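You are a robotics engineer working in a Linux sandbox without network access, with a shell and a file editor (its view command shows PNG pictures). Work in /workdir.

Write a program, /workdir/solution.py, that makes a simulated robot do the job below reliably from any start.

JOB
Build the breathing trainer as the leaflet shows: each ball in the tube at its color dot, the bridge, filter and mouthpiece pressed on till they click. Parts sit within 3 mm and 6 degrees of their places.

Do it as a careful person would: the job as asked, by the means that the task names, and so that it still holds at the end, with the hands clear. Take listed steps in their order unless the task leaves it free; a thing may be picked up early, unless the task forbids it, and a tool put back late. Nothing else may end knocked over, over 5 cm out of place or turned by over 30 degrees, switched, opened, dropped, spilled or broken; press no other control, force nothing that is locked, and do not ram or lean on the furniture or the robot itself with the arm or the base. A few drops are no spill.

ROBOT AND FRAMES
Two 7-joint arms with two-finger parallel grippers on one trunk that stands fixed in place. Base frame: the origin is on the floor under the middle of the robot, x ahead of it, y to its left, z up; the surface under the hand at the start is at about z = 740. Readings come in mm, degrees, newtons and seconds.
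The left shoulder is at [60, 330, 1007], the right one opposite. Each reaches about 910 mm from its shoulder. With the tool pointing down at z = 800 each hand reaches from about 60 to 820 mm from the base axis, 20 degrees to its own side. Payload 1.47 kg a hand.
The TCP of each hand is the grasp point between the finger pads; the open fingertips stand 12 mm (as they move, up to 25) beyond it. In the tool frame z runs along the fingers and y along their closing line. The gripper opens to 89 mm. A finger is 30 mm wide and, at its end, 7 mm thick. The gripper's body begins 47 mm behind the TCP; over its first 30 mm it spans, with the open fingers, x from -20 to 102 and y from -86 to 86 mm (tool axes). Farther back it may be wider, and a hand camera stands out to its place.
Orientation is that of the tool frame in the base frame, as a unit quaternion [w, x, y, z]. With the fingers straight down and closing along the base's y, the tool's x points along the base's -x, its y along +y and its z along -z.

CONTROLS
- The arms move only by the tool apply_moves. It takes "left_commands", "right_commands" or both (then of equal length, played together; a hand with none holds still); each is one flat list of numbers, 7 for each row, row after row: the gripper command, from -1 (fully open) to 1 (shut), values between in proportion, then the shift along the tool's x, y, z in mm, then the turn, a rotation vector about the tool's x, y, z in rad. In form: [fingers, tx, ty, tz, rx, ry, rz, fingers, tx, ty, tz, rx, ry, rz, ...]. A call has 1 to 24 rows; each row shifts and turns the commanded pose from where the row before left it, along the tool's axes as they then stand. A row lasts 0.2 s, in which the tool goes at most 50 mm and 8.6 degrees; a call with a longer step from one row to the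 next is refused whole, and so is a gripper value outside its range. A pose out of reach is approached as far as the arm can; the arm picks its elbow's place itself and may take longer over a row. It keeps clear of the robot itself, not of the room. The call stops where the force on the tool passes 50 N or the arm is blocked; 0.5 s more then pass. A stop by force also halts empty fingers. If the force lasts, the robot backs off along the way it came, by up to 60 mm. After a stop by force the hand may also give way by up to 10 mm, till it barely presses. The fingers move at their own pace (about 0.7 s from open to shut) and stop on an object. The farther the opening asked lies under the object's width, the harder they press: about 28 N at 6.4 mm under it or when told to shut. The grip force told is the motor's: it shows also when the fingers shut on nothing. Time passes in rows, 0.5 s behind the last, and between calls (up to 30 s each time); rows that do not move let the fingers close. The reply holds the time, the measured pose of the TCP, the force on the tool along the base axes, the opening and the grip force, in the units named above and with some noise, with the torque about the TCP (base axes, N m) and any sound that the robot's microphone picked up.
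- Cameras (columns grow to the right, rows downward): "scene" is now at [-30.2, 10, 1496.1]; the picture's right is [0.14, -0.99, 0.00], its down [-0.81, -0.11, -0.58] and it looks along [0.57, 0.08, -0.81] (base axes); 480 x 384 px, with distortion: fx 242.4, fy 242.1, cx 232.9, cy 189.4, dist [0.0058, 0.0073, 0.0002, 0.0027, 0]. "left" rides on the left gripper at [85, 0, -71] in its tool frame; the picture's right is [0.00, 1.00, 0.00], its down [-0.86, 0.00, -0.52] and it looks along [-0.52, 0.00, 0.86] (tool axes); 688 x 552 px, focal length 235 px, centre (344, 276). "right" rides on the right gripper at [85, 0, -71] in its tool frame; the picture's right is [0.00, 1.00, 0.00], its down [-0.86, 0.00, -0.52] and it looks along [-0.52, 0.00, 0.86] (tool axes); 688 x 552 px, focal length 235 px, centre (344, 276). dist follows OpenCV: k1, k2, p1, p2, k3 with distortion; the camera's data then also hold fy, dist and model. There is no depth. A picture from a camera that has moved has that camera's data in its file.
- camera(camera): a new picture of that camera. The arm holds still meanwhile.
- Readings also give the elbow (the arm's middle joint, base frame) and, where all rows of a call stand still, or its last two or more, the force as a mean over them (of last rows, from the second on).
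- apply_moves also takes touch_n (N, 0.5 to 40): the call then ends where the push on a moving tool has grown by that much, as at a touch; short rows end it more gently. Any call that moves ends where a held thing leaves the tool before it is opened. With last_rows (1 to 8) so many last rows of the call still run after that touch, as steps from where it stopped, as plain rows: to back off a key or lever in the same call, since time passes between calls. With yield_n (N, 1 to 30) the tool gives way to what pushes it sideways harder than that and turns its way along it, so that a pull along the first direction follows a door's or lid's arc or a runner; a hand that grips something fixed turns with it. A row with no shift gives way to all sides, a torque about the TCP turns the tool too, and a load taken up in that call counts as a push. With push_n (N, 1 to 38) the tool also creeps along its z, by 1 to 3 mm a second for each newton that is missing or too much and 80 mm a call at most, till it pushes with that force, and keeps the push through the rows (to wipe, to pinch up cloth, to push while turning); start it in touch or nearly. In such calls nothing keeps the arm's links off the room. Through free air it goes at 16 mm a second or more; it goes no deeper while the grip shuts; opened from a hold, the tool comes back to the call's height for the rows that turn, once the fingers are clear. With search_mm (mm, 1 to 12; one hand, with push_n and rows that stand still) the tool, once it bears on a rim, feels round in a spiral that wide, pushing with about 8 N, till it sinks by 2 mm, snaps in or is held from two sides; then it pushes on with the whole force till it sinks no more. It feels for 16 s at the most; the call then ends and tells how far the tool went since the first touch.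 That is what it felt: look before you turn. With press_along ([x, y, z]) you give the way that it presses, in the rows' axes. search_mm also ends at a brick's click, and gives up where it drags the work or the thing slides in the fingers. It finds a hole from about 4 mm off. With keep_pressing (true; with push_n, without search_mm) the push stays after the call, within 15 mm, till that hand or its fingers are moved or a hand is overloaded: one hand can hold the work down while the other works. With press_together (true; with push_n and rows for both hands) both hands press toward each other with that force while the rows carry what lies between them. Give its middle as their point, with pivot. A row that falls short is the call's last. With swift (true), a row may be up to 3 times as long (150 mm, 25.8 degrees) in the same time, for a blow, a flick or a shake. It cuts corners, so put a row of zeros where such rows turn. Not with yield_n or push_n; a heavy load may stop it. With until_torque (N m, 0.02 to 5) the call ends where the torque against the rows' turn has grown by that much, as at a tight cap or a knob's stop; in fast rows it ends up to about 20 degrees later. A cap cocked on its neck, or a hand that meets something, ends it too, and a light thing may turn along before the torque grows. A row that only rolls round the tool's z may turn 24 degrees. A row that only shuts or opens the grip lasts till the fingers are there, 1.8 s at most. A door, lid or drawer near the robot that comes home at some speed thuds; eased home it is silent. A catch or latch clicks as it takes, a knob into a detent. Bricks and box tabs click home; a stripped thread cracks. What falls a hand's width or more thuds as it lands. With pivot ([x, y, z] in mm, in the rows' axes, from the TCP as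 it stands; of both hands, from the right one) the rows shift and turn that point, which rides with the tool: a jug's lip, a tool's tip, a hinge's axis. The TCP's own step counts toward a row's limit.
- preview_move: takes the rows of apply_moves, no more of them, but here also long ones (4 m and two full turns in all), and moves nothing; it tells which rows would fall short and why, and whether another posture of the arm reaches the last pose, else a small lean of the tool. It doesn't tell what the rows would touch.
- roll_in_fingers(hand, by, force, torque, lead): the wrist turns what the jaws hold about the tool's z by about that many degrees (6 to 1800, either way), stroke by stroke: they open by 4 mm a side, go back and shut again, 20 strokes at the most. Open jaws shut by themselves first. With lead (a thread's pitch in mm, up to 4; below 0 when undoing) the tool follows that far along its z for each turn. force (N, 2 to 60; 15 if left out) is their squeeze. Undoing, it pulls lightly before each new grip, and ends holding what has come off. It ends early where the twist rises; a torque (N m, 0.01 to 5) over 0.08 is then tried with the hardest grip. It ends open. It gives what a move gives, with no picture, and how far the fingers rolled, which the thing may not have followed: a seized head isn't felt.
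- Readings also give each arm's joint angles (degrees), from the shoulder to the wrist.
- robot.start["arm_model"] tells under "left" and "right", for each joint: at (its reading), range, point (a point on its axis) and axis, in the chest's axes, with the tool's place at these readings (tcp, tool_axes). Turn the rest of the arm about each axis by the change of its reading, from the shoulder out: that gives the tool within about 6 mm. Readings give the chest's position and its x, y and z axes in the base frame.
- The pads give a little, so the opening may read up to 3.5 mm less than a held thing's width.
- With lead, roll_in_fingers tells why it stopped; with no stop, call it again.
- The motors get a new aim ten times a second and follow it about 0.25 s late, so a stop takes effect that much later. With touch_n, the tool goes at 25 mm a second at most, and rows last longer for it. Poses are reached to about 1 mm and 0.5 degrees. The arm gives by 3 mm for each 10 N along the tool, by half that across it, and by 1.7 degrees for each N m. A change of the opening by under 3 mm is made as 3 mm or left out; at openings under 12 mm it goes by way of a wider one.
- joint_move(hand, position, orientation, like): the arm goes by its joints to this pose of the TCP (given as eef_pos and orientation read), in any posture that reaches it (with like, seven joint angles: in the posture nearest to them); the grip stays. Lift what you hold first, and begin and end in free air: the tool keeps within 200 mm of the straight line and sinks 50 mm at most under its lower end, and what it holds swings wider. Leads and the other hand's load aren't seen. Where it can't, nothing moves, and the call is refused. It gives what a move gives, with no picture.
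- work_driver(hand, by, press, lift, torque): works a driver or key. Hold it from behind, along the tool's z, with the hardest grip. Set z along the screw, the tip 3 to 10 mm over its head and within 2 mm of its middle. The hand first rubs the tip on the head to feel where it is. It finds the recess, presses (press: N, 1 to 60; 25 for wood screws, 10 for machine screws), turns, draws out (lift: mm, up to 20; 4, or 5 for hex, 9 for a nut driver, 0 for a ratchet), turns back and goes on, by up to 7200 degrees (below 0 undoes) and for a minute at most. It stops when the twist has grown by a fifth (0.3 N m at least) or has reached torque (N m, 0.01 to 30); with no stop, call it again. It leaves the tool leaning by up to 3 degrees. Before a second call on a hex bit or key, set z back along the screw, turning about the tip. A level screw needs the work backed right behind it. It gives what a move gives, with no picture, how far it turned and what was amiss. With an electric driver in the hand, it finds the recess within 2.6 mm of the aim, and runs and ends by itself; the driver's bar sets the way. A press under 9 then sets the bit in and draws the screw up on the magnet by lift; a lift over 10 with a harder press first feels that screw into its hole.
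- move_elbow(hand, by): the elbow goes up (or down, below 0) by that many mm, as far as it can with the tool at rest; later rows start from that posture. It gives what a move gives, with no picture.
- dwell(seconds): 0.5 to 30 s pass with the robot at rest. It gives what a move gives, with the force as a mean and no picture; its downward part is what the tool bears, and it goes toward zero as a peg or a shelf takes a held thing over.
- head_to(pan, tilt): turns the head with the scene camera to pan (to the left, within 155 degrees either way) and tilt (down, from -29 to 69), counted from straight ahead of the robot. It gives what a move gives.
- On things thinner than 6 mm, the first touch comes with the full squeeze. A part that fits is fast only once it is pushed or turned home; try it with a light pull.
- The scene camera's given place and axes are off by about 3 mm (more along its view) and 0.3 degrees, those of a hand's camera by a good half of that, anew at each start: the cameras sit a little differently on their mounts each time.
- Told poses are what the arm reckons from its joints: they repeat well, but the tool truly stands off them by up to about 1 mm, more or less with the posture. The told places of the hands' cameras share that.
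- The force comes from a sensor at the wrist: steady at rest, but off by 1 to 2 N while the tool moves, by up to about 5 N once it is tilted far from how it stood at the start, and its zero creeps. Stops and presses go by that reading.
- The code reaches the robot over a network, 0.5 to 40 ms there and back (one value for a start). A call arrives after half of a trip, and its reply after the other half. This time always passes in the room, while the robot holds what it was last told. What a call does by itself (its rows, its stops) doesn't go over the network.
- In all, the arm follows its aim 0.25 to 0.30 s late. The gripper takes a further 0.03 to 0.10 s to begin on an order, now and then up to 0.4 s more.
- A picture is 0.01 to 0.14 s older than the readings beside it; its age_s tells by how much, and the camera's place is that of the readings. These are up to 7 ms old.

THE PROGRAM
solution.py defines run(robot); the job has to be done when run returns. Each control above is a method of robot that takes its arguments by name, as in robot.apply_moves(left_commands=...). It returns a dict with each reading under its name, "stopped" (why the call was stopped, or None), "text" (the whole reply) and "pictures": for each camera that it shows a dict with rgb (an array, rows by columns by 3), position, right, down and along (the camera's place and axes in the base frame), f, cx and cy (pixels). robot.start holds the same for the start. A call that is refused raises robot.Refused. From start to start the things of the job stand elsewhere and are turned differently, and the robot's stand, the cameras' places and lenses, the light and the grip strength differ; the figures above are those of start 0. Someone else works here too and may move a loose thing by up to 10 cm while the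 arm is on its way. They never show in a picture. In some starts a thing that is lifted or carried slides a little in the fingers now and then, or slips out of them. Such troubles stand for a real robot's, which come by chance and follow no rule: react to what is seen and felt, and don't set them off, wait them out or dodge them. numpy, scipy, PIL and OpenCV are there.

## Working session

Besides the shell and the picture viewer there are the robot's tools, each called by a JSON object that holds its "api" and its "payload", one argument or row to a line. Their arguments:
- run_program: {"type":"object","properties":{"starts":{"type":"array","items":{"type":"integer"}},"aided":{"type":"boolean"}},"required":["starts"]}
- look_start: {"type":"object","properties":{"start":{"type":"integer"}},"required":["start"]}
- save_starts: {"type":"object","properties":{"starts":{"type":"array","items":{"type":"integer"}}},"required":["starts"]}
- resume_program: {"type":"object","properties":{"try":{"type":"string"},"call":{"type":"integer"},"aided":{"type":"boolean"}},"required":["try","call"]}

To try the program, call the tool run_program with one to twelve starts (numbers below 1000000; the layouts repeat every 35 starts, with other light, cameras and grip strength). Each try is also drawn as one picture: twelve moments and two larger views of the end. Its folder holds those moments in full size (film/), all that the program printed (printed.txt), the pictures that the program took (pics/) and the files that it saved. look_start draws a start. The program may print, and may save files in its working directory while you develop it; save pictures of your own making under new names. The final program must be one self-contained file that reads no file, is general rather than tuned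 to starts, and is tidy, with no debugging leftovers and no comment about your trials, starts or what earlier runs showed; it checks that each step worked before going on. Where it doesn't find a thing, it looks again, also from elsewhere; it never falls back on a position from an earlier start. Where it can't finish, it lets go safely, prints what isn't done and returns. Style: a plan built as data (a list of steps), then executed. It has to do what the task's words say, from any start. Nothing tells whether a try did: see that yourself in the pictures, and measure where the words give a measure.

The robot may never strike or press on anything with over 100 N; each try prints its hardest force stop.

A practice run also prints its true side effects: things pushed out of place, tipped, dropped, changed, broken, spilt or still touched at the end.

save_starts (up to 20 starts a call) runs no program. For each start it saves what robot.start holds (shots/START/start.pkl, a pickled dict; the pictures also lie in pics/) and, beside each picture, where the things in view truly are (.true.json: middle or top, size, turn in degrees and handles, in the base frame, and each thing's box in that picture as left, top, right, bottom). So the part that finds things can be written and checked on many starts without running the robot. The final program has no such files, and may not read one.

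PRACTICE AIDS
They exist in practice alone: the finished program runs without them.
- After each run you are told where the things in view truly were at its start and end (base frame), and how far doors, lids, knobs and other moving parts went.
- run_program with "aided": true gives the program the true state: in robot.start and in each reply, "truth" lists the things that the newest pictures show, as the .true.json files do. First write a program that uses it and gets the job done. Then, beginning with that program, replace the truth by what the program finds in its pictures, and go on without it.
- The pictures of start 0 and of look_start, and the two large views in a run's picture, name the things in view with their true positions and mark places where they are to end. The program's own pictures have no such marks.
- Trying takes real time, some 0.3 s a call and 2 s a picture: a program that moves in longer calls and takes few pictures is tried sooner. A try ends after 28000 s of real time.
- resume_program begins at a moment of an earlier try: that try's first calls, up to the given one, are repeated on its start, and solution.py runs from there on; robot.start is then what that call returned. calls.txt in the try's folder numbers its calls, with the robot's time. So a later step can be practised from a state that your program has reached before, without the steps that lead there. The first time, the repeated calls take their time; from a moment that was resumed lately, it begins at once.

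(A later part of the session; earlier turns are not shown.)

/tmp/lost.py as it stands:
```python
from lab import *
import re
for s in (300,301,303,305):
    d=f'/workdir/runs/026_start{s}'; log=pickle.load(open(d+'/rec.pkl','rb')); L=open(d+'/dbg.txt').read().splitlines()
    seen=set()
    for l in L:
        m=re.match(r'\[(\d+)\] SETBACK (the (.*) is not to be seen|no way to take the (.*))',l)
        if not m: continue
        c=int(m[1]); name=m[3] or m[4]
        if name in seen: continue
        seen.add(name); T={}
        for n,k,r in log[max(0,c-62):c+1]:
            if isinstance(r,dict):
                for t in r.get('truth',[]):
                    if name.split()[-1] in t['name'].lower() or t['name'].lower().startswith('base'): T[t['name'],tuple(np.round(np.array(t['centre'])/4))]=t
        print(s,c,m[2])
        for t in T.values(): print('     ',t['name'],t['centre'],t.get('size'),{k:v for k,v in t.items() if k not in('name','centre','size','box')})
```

{"api": "run_program", "payload": {
  "starts": [703,707,712,721,725],
  "aided": true
}}

```text
start 703: the program ran to its end; ended at 876 s after 733 calls; force stops 0; side effects: none; picture: runs/036_start703/film.png
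truly, at the start (base frame, mm): air tube middle [529.0, 156.0, 801.0], turned -138.0 degrees; float ball middle [336.0, -169.0, 760.0], turned -144.0 degrees; air tube middle [470.0, 240.0, 801.0], turned -90.0 degrees; float ball middle [365.0, 255.0, 760.0], turned -81.0 degrees; air tube middle [425.0, 170.0, 801.0], turned -90.0 degrees; float ball middle [310.0, -16.0, 760.0], turned -87.0 degrees; top bridge middle [355.0, 40.0, 759.0], turned -90.0 degrees; air filter middle [455.0, -120.0, 768.0], turned -90.0 degrees; hose mouthpiece middle [510.0, -190.0, 791.0], turned -90.0 degrees; trainer base middle [458.0, 20.0, 809.0], turned -90.0 degrees; trainer kit board middle [440.0, 20.0, 750.0], turned -90.0 degrees; breathing trainer leaflet middle [806.0, -2.0, 873.0], turned -75.0 degrees; day cup middle [580.0, -353.0, 755.0], turned -90.0 degrees; day cup middle [510.0, -374.0, 755.0], turned -90.0 degrees; timer battery middle [660.0, -367.0, 769.0], turned -90.0 degrees; battery block middle [660.0, -390.0, 749.0], turned -90.0 degrees
truly, at the end (base frame, mm): air tube middle [479.0, 34.0, 817.0], turned -109.0 degrees; float ball middle [478.0, 35.0, 776.0], turned -112.0 degrees; air tube middle [479.0, -34.0, 817.0], turned -90.0 degrees; float ball middle [478.0, 1.0, 776.0], turned -171.0 degrees; air tube middle [478.0, 0.0, 817.0], turned -75.0 degrees; float ball middle [479.0, -34.0, 776.0], turned -87.0 degrees; top bridge middle [390.0, 139.0, 765.0], turned -85.0 degrees; air filter middle [435.0, 69.0, 785.0], turned -178.0 degrees; hose mouthpiece middle [435.0, 70.0, 833.0], turned -90.0 degrees; day cup middle [510.0, -374.0, 755.0], turned -90.0 degrees; day cup middle [510.0, -447.0, 755.0], turned -90.0 degrees; day cup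 middle [510.0, -520.0, 755.0], turned -90.0 degrees; day cup middle [580.0, -353.0, 755.0], turned -90.0 degrees; day cup middle [580.0, -425.0, 755.0], turned -90.0 degrees; day cup middle [580.0, -497.0, 755.0], turned -90.0 degrees; timer battery middle [660.0, -367.0, 769.0], turned -90.0 degrees
bridge on the tubes: the bridge is not where it was
bridge on the tubes: the left arm dropped it on purpose
bridge on the tubes: the left arm dropped it on purpose
bridge on the tubes: the bridge is not to be seen
bridge on the tubes: the bridge is not to be seen
bridge on the tubes: the bridge is not to be seen
bridge on the tubes: the bridge is not to be seen
not done: bridge on the tubes
filter on the port: the right arm dropped it on purpose
filter on the port: the left arm dropped it on purpose

start 707: the program ran to its end; ended at 1024 s after 834 calls; force stops 0; side effects: none; picture: runs/036_start707/film.png
truly, at the start (base frame, mm): air tube middle [485.0, 222.0, 801.0], turned -7.0 degrees; float ball middle [261.0, -113.0, 760.0], turned 110.0 degrees; air tube middle [389.0, 282.0, 801.0], turned -94.0 degrees; float ball middle [314.0, 303.0, 760.0], turned -113.0 degrees; air tube middle [348.0, 223.0, 801.0], turned -171.0 degrees; float ball middle [242.0, -61.0, 751.0], turned -175.0 degrees; top bridge middle [281.0, 38.0, 759.0], turned 38.0 degrees; air filter middle [405.0, -70.0, 768.0], turned -90.0 degrees; hose mouthpiece middle [509.0, -147.0, 762.0], turned 114.0 degrees; trainer base middle [408.0, 70.0, 809.0], turned -90.0 degrees; trainer kit board middle [390.0, 70.0, 750.0], turned -90.0 degrees; breathing trainer leaflet middle [753.0, 35.0, 873.0], turned -81.0 degrees; day cup middle [530.0, -303.0, 755.0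], turned -90.0 degrees; day cup middle [460.0, -324.0, 755.0], turned -90.0 degrees; timer battery middle [610.0, -317.0, 769.0], turned -90.0 degrees; battery block middle [610.0, -340.0, 749.0], turned -90.0 degrees
truly, at the end (base frame, mm): air tube middle [428.0, 53.0, 817.0], turned -7.0 degrees; float ball middle [429.0, 87.0, 776.0], turned 155.0 degrees; air tube middle [429.0, 18.0, 817.0], turned -94.0 degrees; float ball middle [429.0, 54.0, 776.0], turned 158.0 degrees; air tube middle [429.0, 87.0, 817.0], turned -140.0 degrees; float ball middle [429.0, 19.0, 776.0], turned -175.0 degrees; top bridge middle [319.0, 15.0, 765.0], turned 76.0 degrees; air filter middle [385.0, 121.0, 785.0], turned -138.0 degrees; hose mouthpiece middle [384.0, 121.0, 834.0], turned -91.0 degrees; day cup middle [460.0, -324.0, 755.0], turned -90.0 degrees; day cup middle [460.0, -397.0, 755.0], turned -90.0 degrees; day cup middle [460.0, -470.0, 755.0], turned -90.0 degrees; day cup middle [530.0, -375.0, 755.0], turned -90.0 degrees; day cup middle [530.0, -303.0, 755.0], turned -90.0 degrees; day cup middle [530.0, -447.0, 755.0], turned -90.0 degrees; timer battery middle [610.0, -363.0, 769.0], turned -90.0 degrees
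bridge on the tubes: the right arm dropped it on purpose
bridge on the tubes: the bridge is not to be seen
bridge on the tubes: the bridge is not to be seen
bridge on the tubes: the bridge is not to be seen
bridge on the tubes: the bridge is not to be seen
bridge on the tubes: the bridge is not to be seen
bridge on the tubes: the bridge is not to be seen
not done: bridge on the tubes
filter on the port: the right arm dropped it on purpose
filter on the port: the right arm dropped it on purpose

start 712: the program ran to its end; ended at 1163 s after 956 calls; force stops 0; side effects: none; picture: runs/036_start712/film.png
truly, at the start (base frame, mm): air tube middle [454.0, 136.0, 801.0], turned 56.0 degrees; float ball middle [402.0, -227.0, 760.0], turned 98.0 degrees; air tube middle [420.0, 240.0, 801.0], turned -90.0 degrees; float ball middle [320.0, 220.0, 760.0], turned -90.0 degrees; air tube middle [400.0, 168.0, 801.0], turned 78.0 degrees; float ball middle [275.0, -101.0, 760.0], turned 6.0 degrees; top bridge middle [297.0, 79.0, 759.0], turned 119.0 degrees; air filter middle [403.0, -162.0, 768.0], turned 170.0 degrees; hose mouthpiece middle [488.0, -197.0, 762.0], turned 124.0 degrees; trainer base middle [408.0, 20.0, 809.0], turned -90.0 degrees; trainer kit board middle [390.0, 20.0, 750.0], turned -90.0 degrees; day cup middle [530.0, -353.0, 755.0], turned -90.0 degrees; day cup middle [460.0, -374.0, 755.0], turned -90.0 degrees; timer battery middle [610.0, -367.0, 769.0], turned -90.0 degrees; breathing trainer leaflet middle [766.0, 72.0, 873.0], turned -83.0 degrees; day cup middle [530.0, -425.0, 755.0], turned -90.0 degrees
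truly, at the end (base frame, mm): air tube middle [431.0, 34.0, 817.0], turned 116.0 degrees; float ball middle [432.0, 34.0, 776.0], turned 143.0 degrees; air tube middle [432.0, -34.0, 817.0], turned -90.0 degrees; float ball middle [432.0, 2.0, 776.0], turned -150.0 degrees; air tube middle [432.0, 1.0, 817.0], turned 94.0 degrees; float ball middle [433.0, -33.0, 776.0], turned 52.0 degrees; top bridge middle [432.0, 25.0, 880.0], turned 90.0 degrees; air filter middle [387.0, 68.0, 785.0], turned -104.0 degrees; hose mouthpiece middle [387.0, 70.0, 833.0], turned -87.0 degrees; day cup middle [460.0, -374.0, 755.0], turned -90.0 degrees; day cup middle [460.0, -447.0, 755.0], turned -90.0 degrees; day cup middle [530.0, -353.0, 755.0], turned -90.0 degrees; day cup middle [530.0, -425.0, 755.0], turned -90.0 degrees; day cup middle [460.0, -520.0, 755.0], turned -90.0 degrees; day cup middle [530.0, -497.0, 755.0], turned -90.0 degrees; timer battery middle [610.0, -367.0, 769.0], turned -90.0 degrees
bridge on the tubes: the left arm dropped it on purpose
bridge on the tubes: the left arm dropped it on purpose
bridge on the tubes: the bridge does not go in
bridge on the tubes: the bridge does not go in
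bridge on the tubes: the bridge does not go in
bridge on the tubes: the bridge did not click
bridge on the tubes: the bridge is not to be seen
not done: bridge on the tubes
filter on the port: the right arm dropped it on purpose
filter on the port: the right arm dropped it on purpose

start 721: the program ran to its end; ended at 1661 s after 1110 calls; force stops 0; side effects: none; picture: runs/036_start721/film.png
truly, at the start (base frame, mm): air tube middle [501.0, 160.0, 801.0], turned 62.0 degrees; float ball middle [359.0, -201.0, 760.0], turned 105.0 degrees; air tube middle [420.0, 240.0, 801.0], turned -90.0 degrees; float ball middle [351.0, 206.0, 760.0], turned -110.0 degrees; air tube middle [375.0, 145.0, 801.0], turned -22.0 degrees; float ball middle [265.0, -155.0, 760.0], turned -150.0 degrees; top bridge middle [308.0, -34.0, 759.0], turned 89.0 degrees; air filter middle [417.0, -155.0, 768.0], turned -141.0 degrees; hose mouthpiece middle [481.0, -256.0, 757.0], turned 40.0 degrees; trainer base middle [408.0, 20.0, 809.0], turned -90.0 degrees; trainer kit board middle [390.0, 20.0, 750.0], turned -90.0 degrees; breathing trainer leaflet middle [745.0, -37.0, 873.0], turned -102.0 degrees; day cup middle [530.0, -353.0, 755.0], turned -90.0 degrees; day cup middle [460.0, -374.0, 755.0], turned -90.0 degrees; timer battery middle [610.0, -367.0, 769.0], turned -90.0 degrees; battery block middle [610.0, -390.0, 749.0], turned -90.0 degrees
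truly, at the end (base frame, mm): air tube middle [428.0, 3.0, 817.0], turned 76.0 degrees; float ball middle [430.0, 37.0, 776.0], turned 166.0 degrees; air tube middle [428.0, -31.0, 817.0], turned -91.0 degrees; float ball middle [428.0, 4.0, 776.0], turned 85.0 degrees; air tube middle [429.0, 37.0, 817.0], turned 8.0 degrees; float ball middle [429.0, -32.0, 776.0], turned -91.0 degrees; top bridge middle [338.0, -39.0, 762.0], turned 89.0 degrees; air filter middle [412.0, -80.0, 772.0], turned 176.0 degrees; hose mouthpiece middle [389.0, -206.0, 791.0], turned -61.0 degrees; day cup middle [460.0, -374.0, 755.0], turned -90.0 degrees; day cup middle [460.0, -447.0, 755.0], turned -90.0 degrees; day cup middle [530.0, -353.0, 755.0], turned -90.0 degrees; day cup middle [530.0, -425.0, 755.0], turned -90.0 degrees; day cup middle [460.0, -520.0, 755.0], turned -90.0 degrees; day cup middle [530.0, -497.0, 755.0], turned -90.0 degrees; timer battery middle [610.0, -367.0, 769.0], turned -90.0 degrees
bridge on the tubes: the right arm dropped it on purpose
bridge on the tubes: no way to take the bridge
bridge on the tubes: no way to take the bridge
bridge on the tubes: no way to take the bridge
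bridge on the tubes: no way to take the bridge
bridge on the tubes: no way to take the bridge
bridge on the tubes: no way to take the bridge
not done: bridge on the tubes
filter on the port: the right arm dropped it on purpose
filter on the port: the filter is not to be seen
filter on the port: the filter is not to be seen
filter on the port: the filter is not to be seen
filter on the port: the filter is not to be seen
filter on the port: the filter is not to be seen
filter on the port: the filter is not to be seen
not done: filter on the port
mouthpiece on the filter: the filter is not where it was
mouthpiece on the filter: the filter is not where it was
mouthpiece on the filter: the filter is not where it was
mouthpiece on the filter: the filter is not where it was
mouthpiece on the filter: the filter is not where it was
mouthpiece on the filter: the filter is not where it was
mouthpiece on the filter: the filter is not where it was
not done: mouthpiece on the filter

start 725: the program ran to its end; ended at 964 s after 785 calls; force stops 0; side effects: none; picture: runs/036_start725/film.png
truly, at the start (base frame, mm): air tube middle [502.0, 9.0, 801.0], turned -142.0 degrees; float ball middle [243.0, -257.0, 751.0], turned -93.0 degrees; air tube middle [420.0, 140.0, 801.0], turned -90.0 degrees; float ball middle [290.0, 151.0, 760.0], turned 73.0 degrees; air tube middle [385.0, 41.0, 801.0], turned -59.0 degrees; float ball middle [347.0, -289.0, 760.0], turned 97.0 degrees; top bridge middle [276.0, -99.0, 759.0], turned 132.0 degrees; air filter middle [405.0, -220.0, 768.0], turned -90.0 degrees; hose mouthpiece middle [479.0, -385.0, 753.0], turned -57.0 degrees; trainer base middle [408.0, -80.0, 809.0], turned -90.0 degrees; trainer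 kit board middle [390.0, -80.0, 750.0], turned -90.0 degrees; breathing trainer leaflet middle [722.0, -117.0, 873.0], turned -75.0 degrees; day cup middle [460.0, -474.0, 755.0], turned -90.0 degrees; day cup middle [530.0, -453.0, 755.0], turned -90.0 degrees; timer battery middle [610.0, -467.0, 769.0], turned -90.0 degrees; day cup middle [530.0, -525.0, 755.0], turned -90.0 degrees
truly, at the end (base frame, mm): air tube middle [430.0, -96.0, 817.0], turned -111.0 degrees; float ball middle [430.0, -62.0, 776.0], turned -93.0 degrees; air tube middle [430.0, -130.0, 817.0], turned -74.0 degrees; float ball middle [431.0, -96.0, 776.0], turned -31.0 degrees; air tube middle [429.0, -62.0, 817.0], turned -29.0 degrees; float ball middle [431.0, -131.0, 776.0], turned 114.0 degrees; top bridge middle [430.0, -78.0, 880.0], turned 91.0 degrees; air filter middle [385.0, -29.0, 785.0], turned -70.0 degrees; hose mouthpiece middle [386.0, -28.0, 834.0], turned 93.0 degrees; day cup middle [460.0, -474.0, 755.0], turned -90.0 degrees; day cup middle [530.0, -453.0, 755.0], turned -90.0 degrees; day cup middle [460.0, -547.0, 755.0], turned -90.0 degrees; day cup middle [530.0, -525.0, 755.0], turned -90.0 degrees; timer battery middle [610.0, -467.0, 769.0], turned -90.0 degrees; trainer base middle [410.0, -79.0, 809.0], turned -90.0 degrees; day cup middle [460.0, -620.0, 755.0], turned -90.0 degrees
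bridge on the tubes: the right arm dropped it on purpose
bridge on the tubes: something is in the way of the right hand
bridge on the tubes: the bridge did not click
bridge on the tubes: the bridge is not to be seen
bridge on the tubes: the bridge is not to be seen
bridge on the tubes: the bridge is not to be seen
bridge on the tubes: the bridge is not to be seen
not done: bridge on the tubes
filter on the port: the right arm dropped it on purpose
filter on the port: the right arm dropped it on purpose
```

```bash
cd /workdir && for d in runs/036*; do echo "== $d"; awk '/DROP filter/{p=1} /seated filter/{p=0} p' $d/dbg.txt | grep -E "DROP|found filter|hover|closed|spot|down|SETBACK|grasp" | grep -v purpose | awk '!(/grasp/ && last~/hover/){print} {last=$0}' | head -22 | cut -c1-135; done
```

```text
== runs/036_start703
[590] DROP filter row 2 [  -8.62 -129.15   99.06]
[612]   found filter [ 454.41 -116.6   768.5 ] 0.0 0.66
[613] grasp filter left cost 0.12 [ 450.63 -118.79  779.81] 30.0 22 62 [ 0.    0.   11.66] refused 0
[617] hover filter [ 453.85 -117.45  768.5 ] 0.0 0.0 shift 1.02 score 0.57
[622] closed 45.7 [-0.07 -0.16  0.29] [-0.5 -0.3  0.5]
[625] DROP filter row 3 [  -9.62 -124.04  115.93]
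[647]   found filter [ 453.52 -104.82  768.5 ] 0.0 0.67
[648] grasp filter right cost 2.33 [ 453.52 -109.19  779.81] -270.0 22 62 [ 0.    0.   11.66] refused 0
[653] hover filter [ 453.96 -106.03  768.5 ] 0.0 0.0 shift 1.29 score 0.65
[658] closed 45.7 [ 0.44 -1.01  0.59] [-0.9  0.7  0. ]
== runs/036_start707
[638] DROP filter row 7 [  -5.92 -114.46  172.57]
[660]   found filter [449.38 -73.86 772.12] 58.99 0.42
[663] grasp filter right cost 0.76 [454.6  -75.37 788.96] -16.06 -35 62 [-5.41  0.   16.45] refused 0
[670] hover filter [450.3  -73.38 771.28] -15.82 60.6 shift 1.34 score 0.4
[675] closed 46.1 [-0.23 -0.04  0.6 ] [-0.6 -0.6  0.4]
[677] spot 0 [369.6  -75.13 768.5 ] -30.0 25.6 7.96
[680] down [0.02 0.02 0.3 ] [-0.4 -0.8  0.6]
[687] grasp filter right cost 0.22 [365.82 -72.94 779.81] -30.0 22 62 [ 0.    0.   11.66] refused 0
[691] hover filter [369.39 -75.47 768.5 ] -30.02 0.0 shift 0.41 score 0.62
[696] closed 45.6 [-1.11  1.09  0.39] [-0.2 -0.8  0.9]
[699] DROP filter row 7 [-39.86 -84.86 169.76]
[721]   found filter [ 354.27 -133.98  771.32] 59.72 0.47
[724] grasp filter right cost 30.28 [ 352.91 -128.69  789.61] -75.67 17 62 [ 0.46  0.   18.72] refused 0
[731] hover filter [ 354.94 -133.15  770.56] -75.44 59.05 shift 1.31 score 0.44
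[736] closed 45.1 [-0.28 -0.98  0.65] [ 0.3 -0.3  0.7]
[738] spot 0 [469.64 -55.16 768.5 ] -90.0 -42.05 5.4
[741] down [-0.44 -0.15  1.06] [-1.7 -1.6  1.1]
[748] grasp filter right cost 1.54 [473.86 -56.29 779.81] -195.0 22 62 [ 0.    0.   11.66] refused 0
[752] hover filter [469.62 -56.03 768.5 ] -89.14 0.0 shift 0.87 score 0.55
[757] closed 45.6 [ 0.46  0.26 -0.11] [-0.1 -0.2  0.8]
== runs/036_start712
[813] DROP filter row 4 [ -13.96 -146.35  125.1 ]
[835]   found filter [ 400.56 -138.09  768.5 ] 0.0 0.64
[838] grasp filter right cost 0.67 [ 396.19 -138.09  779.81] 0.0 22 62 [ 0.    0.   11.66] refused 0
[842] hover filter [ 400.92 -138.42  768.5 ] 0.0 0.0 shift 0.49 score 0.6
[847] closed 45.6 [-0.25 -0.18  0.09] [0.1 0.1 0. ]
[850] DROP filter row 9 [-21.64 -78.22 183.4 ]
[872]   found filter [ 430.83 -200.62  768.5 ] 0.0 0.63
[875] grasp filter right cost 14.11 [ 429.06 -197.55  802.65] -60.0 10 38 [ 0.    0.   20.46] refused 0
[879] hover filter [ 430.91 -200.3   768.5 ] 0.0 0.0 shift 0.34 score 0.59
[884] closed 20.5 [-0.63 -0.18 -1.05] [0.1 0.1 0.1]
== runs/036_start721
[397] DROP filter row 4 [   9.61 -150.24  126.64]
[459] SETBACK the filter is not to be seen
[520] SETBACK the filter is not to be seen
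[581] SETBACK the filter is not to be seen
[642] SETBACK the filter is not to be seen
[703] SETBACK the filter is not to be seen
[764] SETBACK the filter is not to be seen
[788] grasp mouthpiece right cost 0.46 [ 367.64 -104.62  834.  ] -12.52 0 33 [ 0.  0. 13.] refused 0
[792] hover mouthpiece [ 368.74 -104.46  791.5 ] -95.95 0.0 shift 1.11 score 0.43
[797] closed 16.8 [ 0.66  0.06 -0.5 ] [-0.6 -0.7  1. ]
[802] SETBACK the filter is not where it was
[804] spot 0 [ 388.06 -185.97  791.5 ] -60.0 0.3 7.37
[810] down [ 0.43 -0.13 -0.02] [-0.6 -0.5  0.8]
[837] grasp mouthpiece right cost 0.04 [ 387.49 -185.98  834.  ] -62.59 0 33 [ 0.  0. 13.] refused 0
[841] hover mouthpiece [ 388.24 -185.83  791.5 ] -155.18 0.0 shift 0.76 score 0.5
[846] closed 16.8 [ 1.16  0.63 -0.6 ] [-0.9 -0.8  0.7]
[851] SETBACK the filter is not where it was
[853] spot 0 [ 448.4 -145.8  791.5] -60.0 0.4 8.09
[859] down [ 0.31 -0.09  0.23] [-1.1 -1.1  1.8]
[886] grasp mouthpiece right cost 0.07 [ 448.19 -146.15  834.  ] -58.02 0 33 [ 0.  0. 13.] refused 0
[890] hover mouthpiece [ 448.69 -146.24  791.5 ] -150.1 0.0 shift 0.5 score 0.51
[895] closed 16.8 [ 0.21 -0.06 -0.3 ] [-0.7 -0.7  0.9]
== runs/036_start725
[634] DROP filter row 2 [  -2.65 -135.77   96.88]
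[657]   found filter [ 403.26 -215.77  768.5 ] 0.0 0.7
[660] grasp filter right cost 3.53 [ 401.08 -219.55  779.81] -300.0 22 62 [ 0.    0.   11.66] refused 0
[665] hover filter [ 403.83 -215.76  768.5 ] 0.0 0.0 shift 0.57 score 0.53
[670] closed 45.6 [0.35 0.25 0.69] [ 1.4 -0.1  0.3]
[673] DROP filter row 9 [-13.46 -97.54 179.59]
[696]   found filter [ 392.37 -173.43  768.5 ] 0.0 0.68
[699] grasp filter right cost 16.61 [ 390.59 -176.51  802.65] -300.0 10 38 [ 0.    0.   20.46] refused 0
[704] hover filter [ 392.71 -173.45  768.5 ] 0.0 0.0 shift 0.34 score 0.54
[709] closed 20.7 [-0.53 -0.17  0.05] [ 0.7 -0.1  0. ]
```

```bash
cd /workdir && cat dev/lost.py; grep -h "DROP bridge" runs/036*/dbg.txt; grep -E "found bridge|DROP|SETBACK" runs/036_start721/dbg.txt | head -8 | cut -c1-120
```

```text
# lost.py RUN from to ndone : replay surveys offline with the first ndone steps done (or a list of step indices)
from lab import *
import time,sys,lab
def go(key,a,b,done):
    R=Run(key)
    c=[c for c in R.P if R.P[c][0]=='scene'][0]; p=R.P[c][2]
    sc=Scene.glimpse([View(p,p['position'])]); sc.done=[sc.plan[i] for i in done]
    cs=[c for c in R.P if a<=c<=b and R.P[c][0]!='scene']; views=[]; out=[]
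    lab.dbg=lambda *a: out.append(a) if a[0]=='  found' else None
    for i in range(0,len(cs),4):
        views+=[R.view(c) for c in cs[i:i+4]]; out.clear()
        t=time.process_time(); sc.study(views); print(key,b,len(views),'views',round(time.process_time()-t),'s',[(o[1],np.round(o[2]).astype(int).tolist(),round(o[3]),round(o[4],2)) for o in out if W in o[1]],'missing',[t.name for t in sc.missing()],flush=True)
if __name__=='__main__':
    W=sys.argv[1]
    for spec in sys.argv[2:]:
        k,a,b,d=spec.split(':'); go(k,int(a),int(b),[int(x) for x in d])
[255] DROP bridge row 4 [-73.06  83.55 129.23]
[311] DROP bridge row 7 [-52.75 116.6  134.7 ]
[234] DROP bridge row 7 [-69.46 -63.97 151.64]
[233] DROP bridge row 5 [-77.2  65.9 134.7]
[270] DROP bridge row 2 [-121.56   59.31   90.  ]
[234] DROP bridge row 4 [-80.   -62.06 132.6 ]
[234] DROP bridge row 7 [-70.45 -62.79 152.04]
[272] DROP bridge row 0 [-60.07 -70.49 165.3 ]
[23]   found bridge [307.45 -34.25 759.5 ] 0.0 0.67
[234] DROP bridge row 4 [-80.   -62.06 132.6 ]
[235] SETBACK the right arm dropped it on purpose
[256]   found bridge [334.98 -39.73 759.5 ] 0.0 0.52
[256] SETBACK no way to take the bridge
[277]   found bridge [334.82 -39.94 759.5 ] 0.0 0.51
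[277] SETBACK no way to take the bridge
[298]   found bridge [335.08 -39.89 759.5 ] 0.0 0.53
```

```bash
cd /workdir; ls dev; wc -l dev/p[0-9]_*.py; cat dev/build.sh
```

```text
build.sh
calls.py
data.py
drop.py
drop2.py
ed.py
ends.py
ends2.py
exp.sh
final_v1.py
geo.py
hand_look.py
hand_look2.py
hand_look3.py
lab.py
lint.py
lost.py
lt3.py
lt4.py
lt5.py
mem.py
mini.py
mont.py
p1_head.py
p2_vision.py
p3_shapes.py
p4_ground.py
p5_arm.py
p6_plan.py
p7_job.py
py
raw.py
rec.py
replay.py
show.py
sum.sh
t363.py
t_col.py
t_col2.py
t_col3.py
t_col4.py
t_col5.py
t_col6.py
t_col7.py
t_col8.py
t_collect.py
t_knuckle.py
t_need.py
t_nudge.py
t_search.py
t_sl.py
t_tip.py
t_tip2.py
t_tip3.py
t_tip4.py
t_tip5.py
x_hand.py
  110 dev/p1_head.py
  313 dev/p2_vision.py
  303 dev/p3_shapes.py
   86 dev/p4_ground.py
  167 dev/p5_arm.py
   91 dev/p6_plan.py
  679 dev/p7_job.py
 1749 total
#!/bin/bash
# build.sh [final | N]   (N: dev build that takes the first N steps as done, for resume_program)
cd /workdir
if [ "$1" = final ]; then cat dev/p[0-9]_*.py | grep -v '^ *dbg(' > solution.py; else cat dev/p[0-9]_*.py dev/rec.py > solution.py
 if [ -n "$1" ]; then cat >> solution.py <<P
_init=Scene.__init__
def _i(s,*a):
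    _init(s,*a); s.done=s.plan[:$1]
Scene.__init__=_i
_co=Job.carry_out
Job.carry_out=lambda s,step: step in s.scene.plan[:$1] or _co(s,step)
P
 fi
fi
python -c "import ast;ast.parse(open('solution.py').read())" && wc -l solution.py
```

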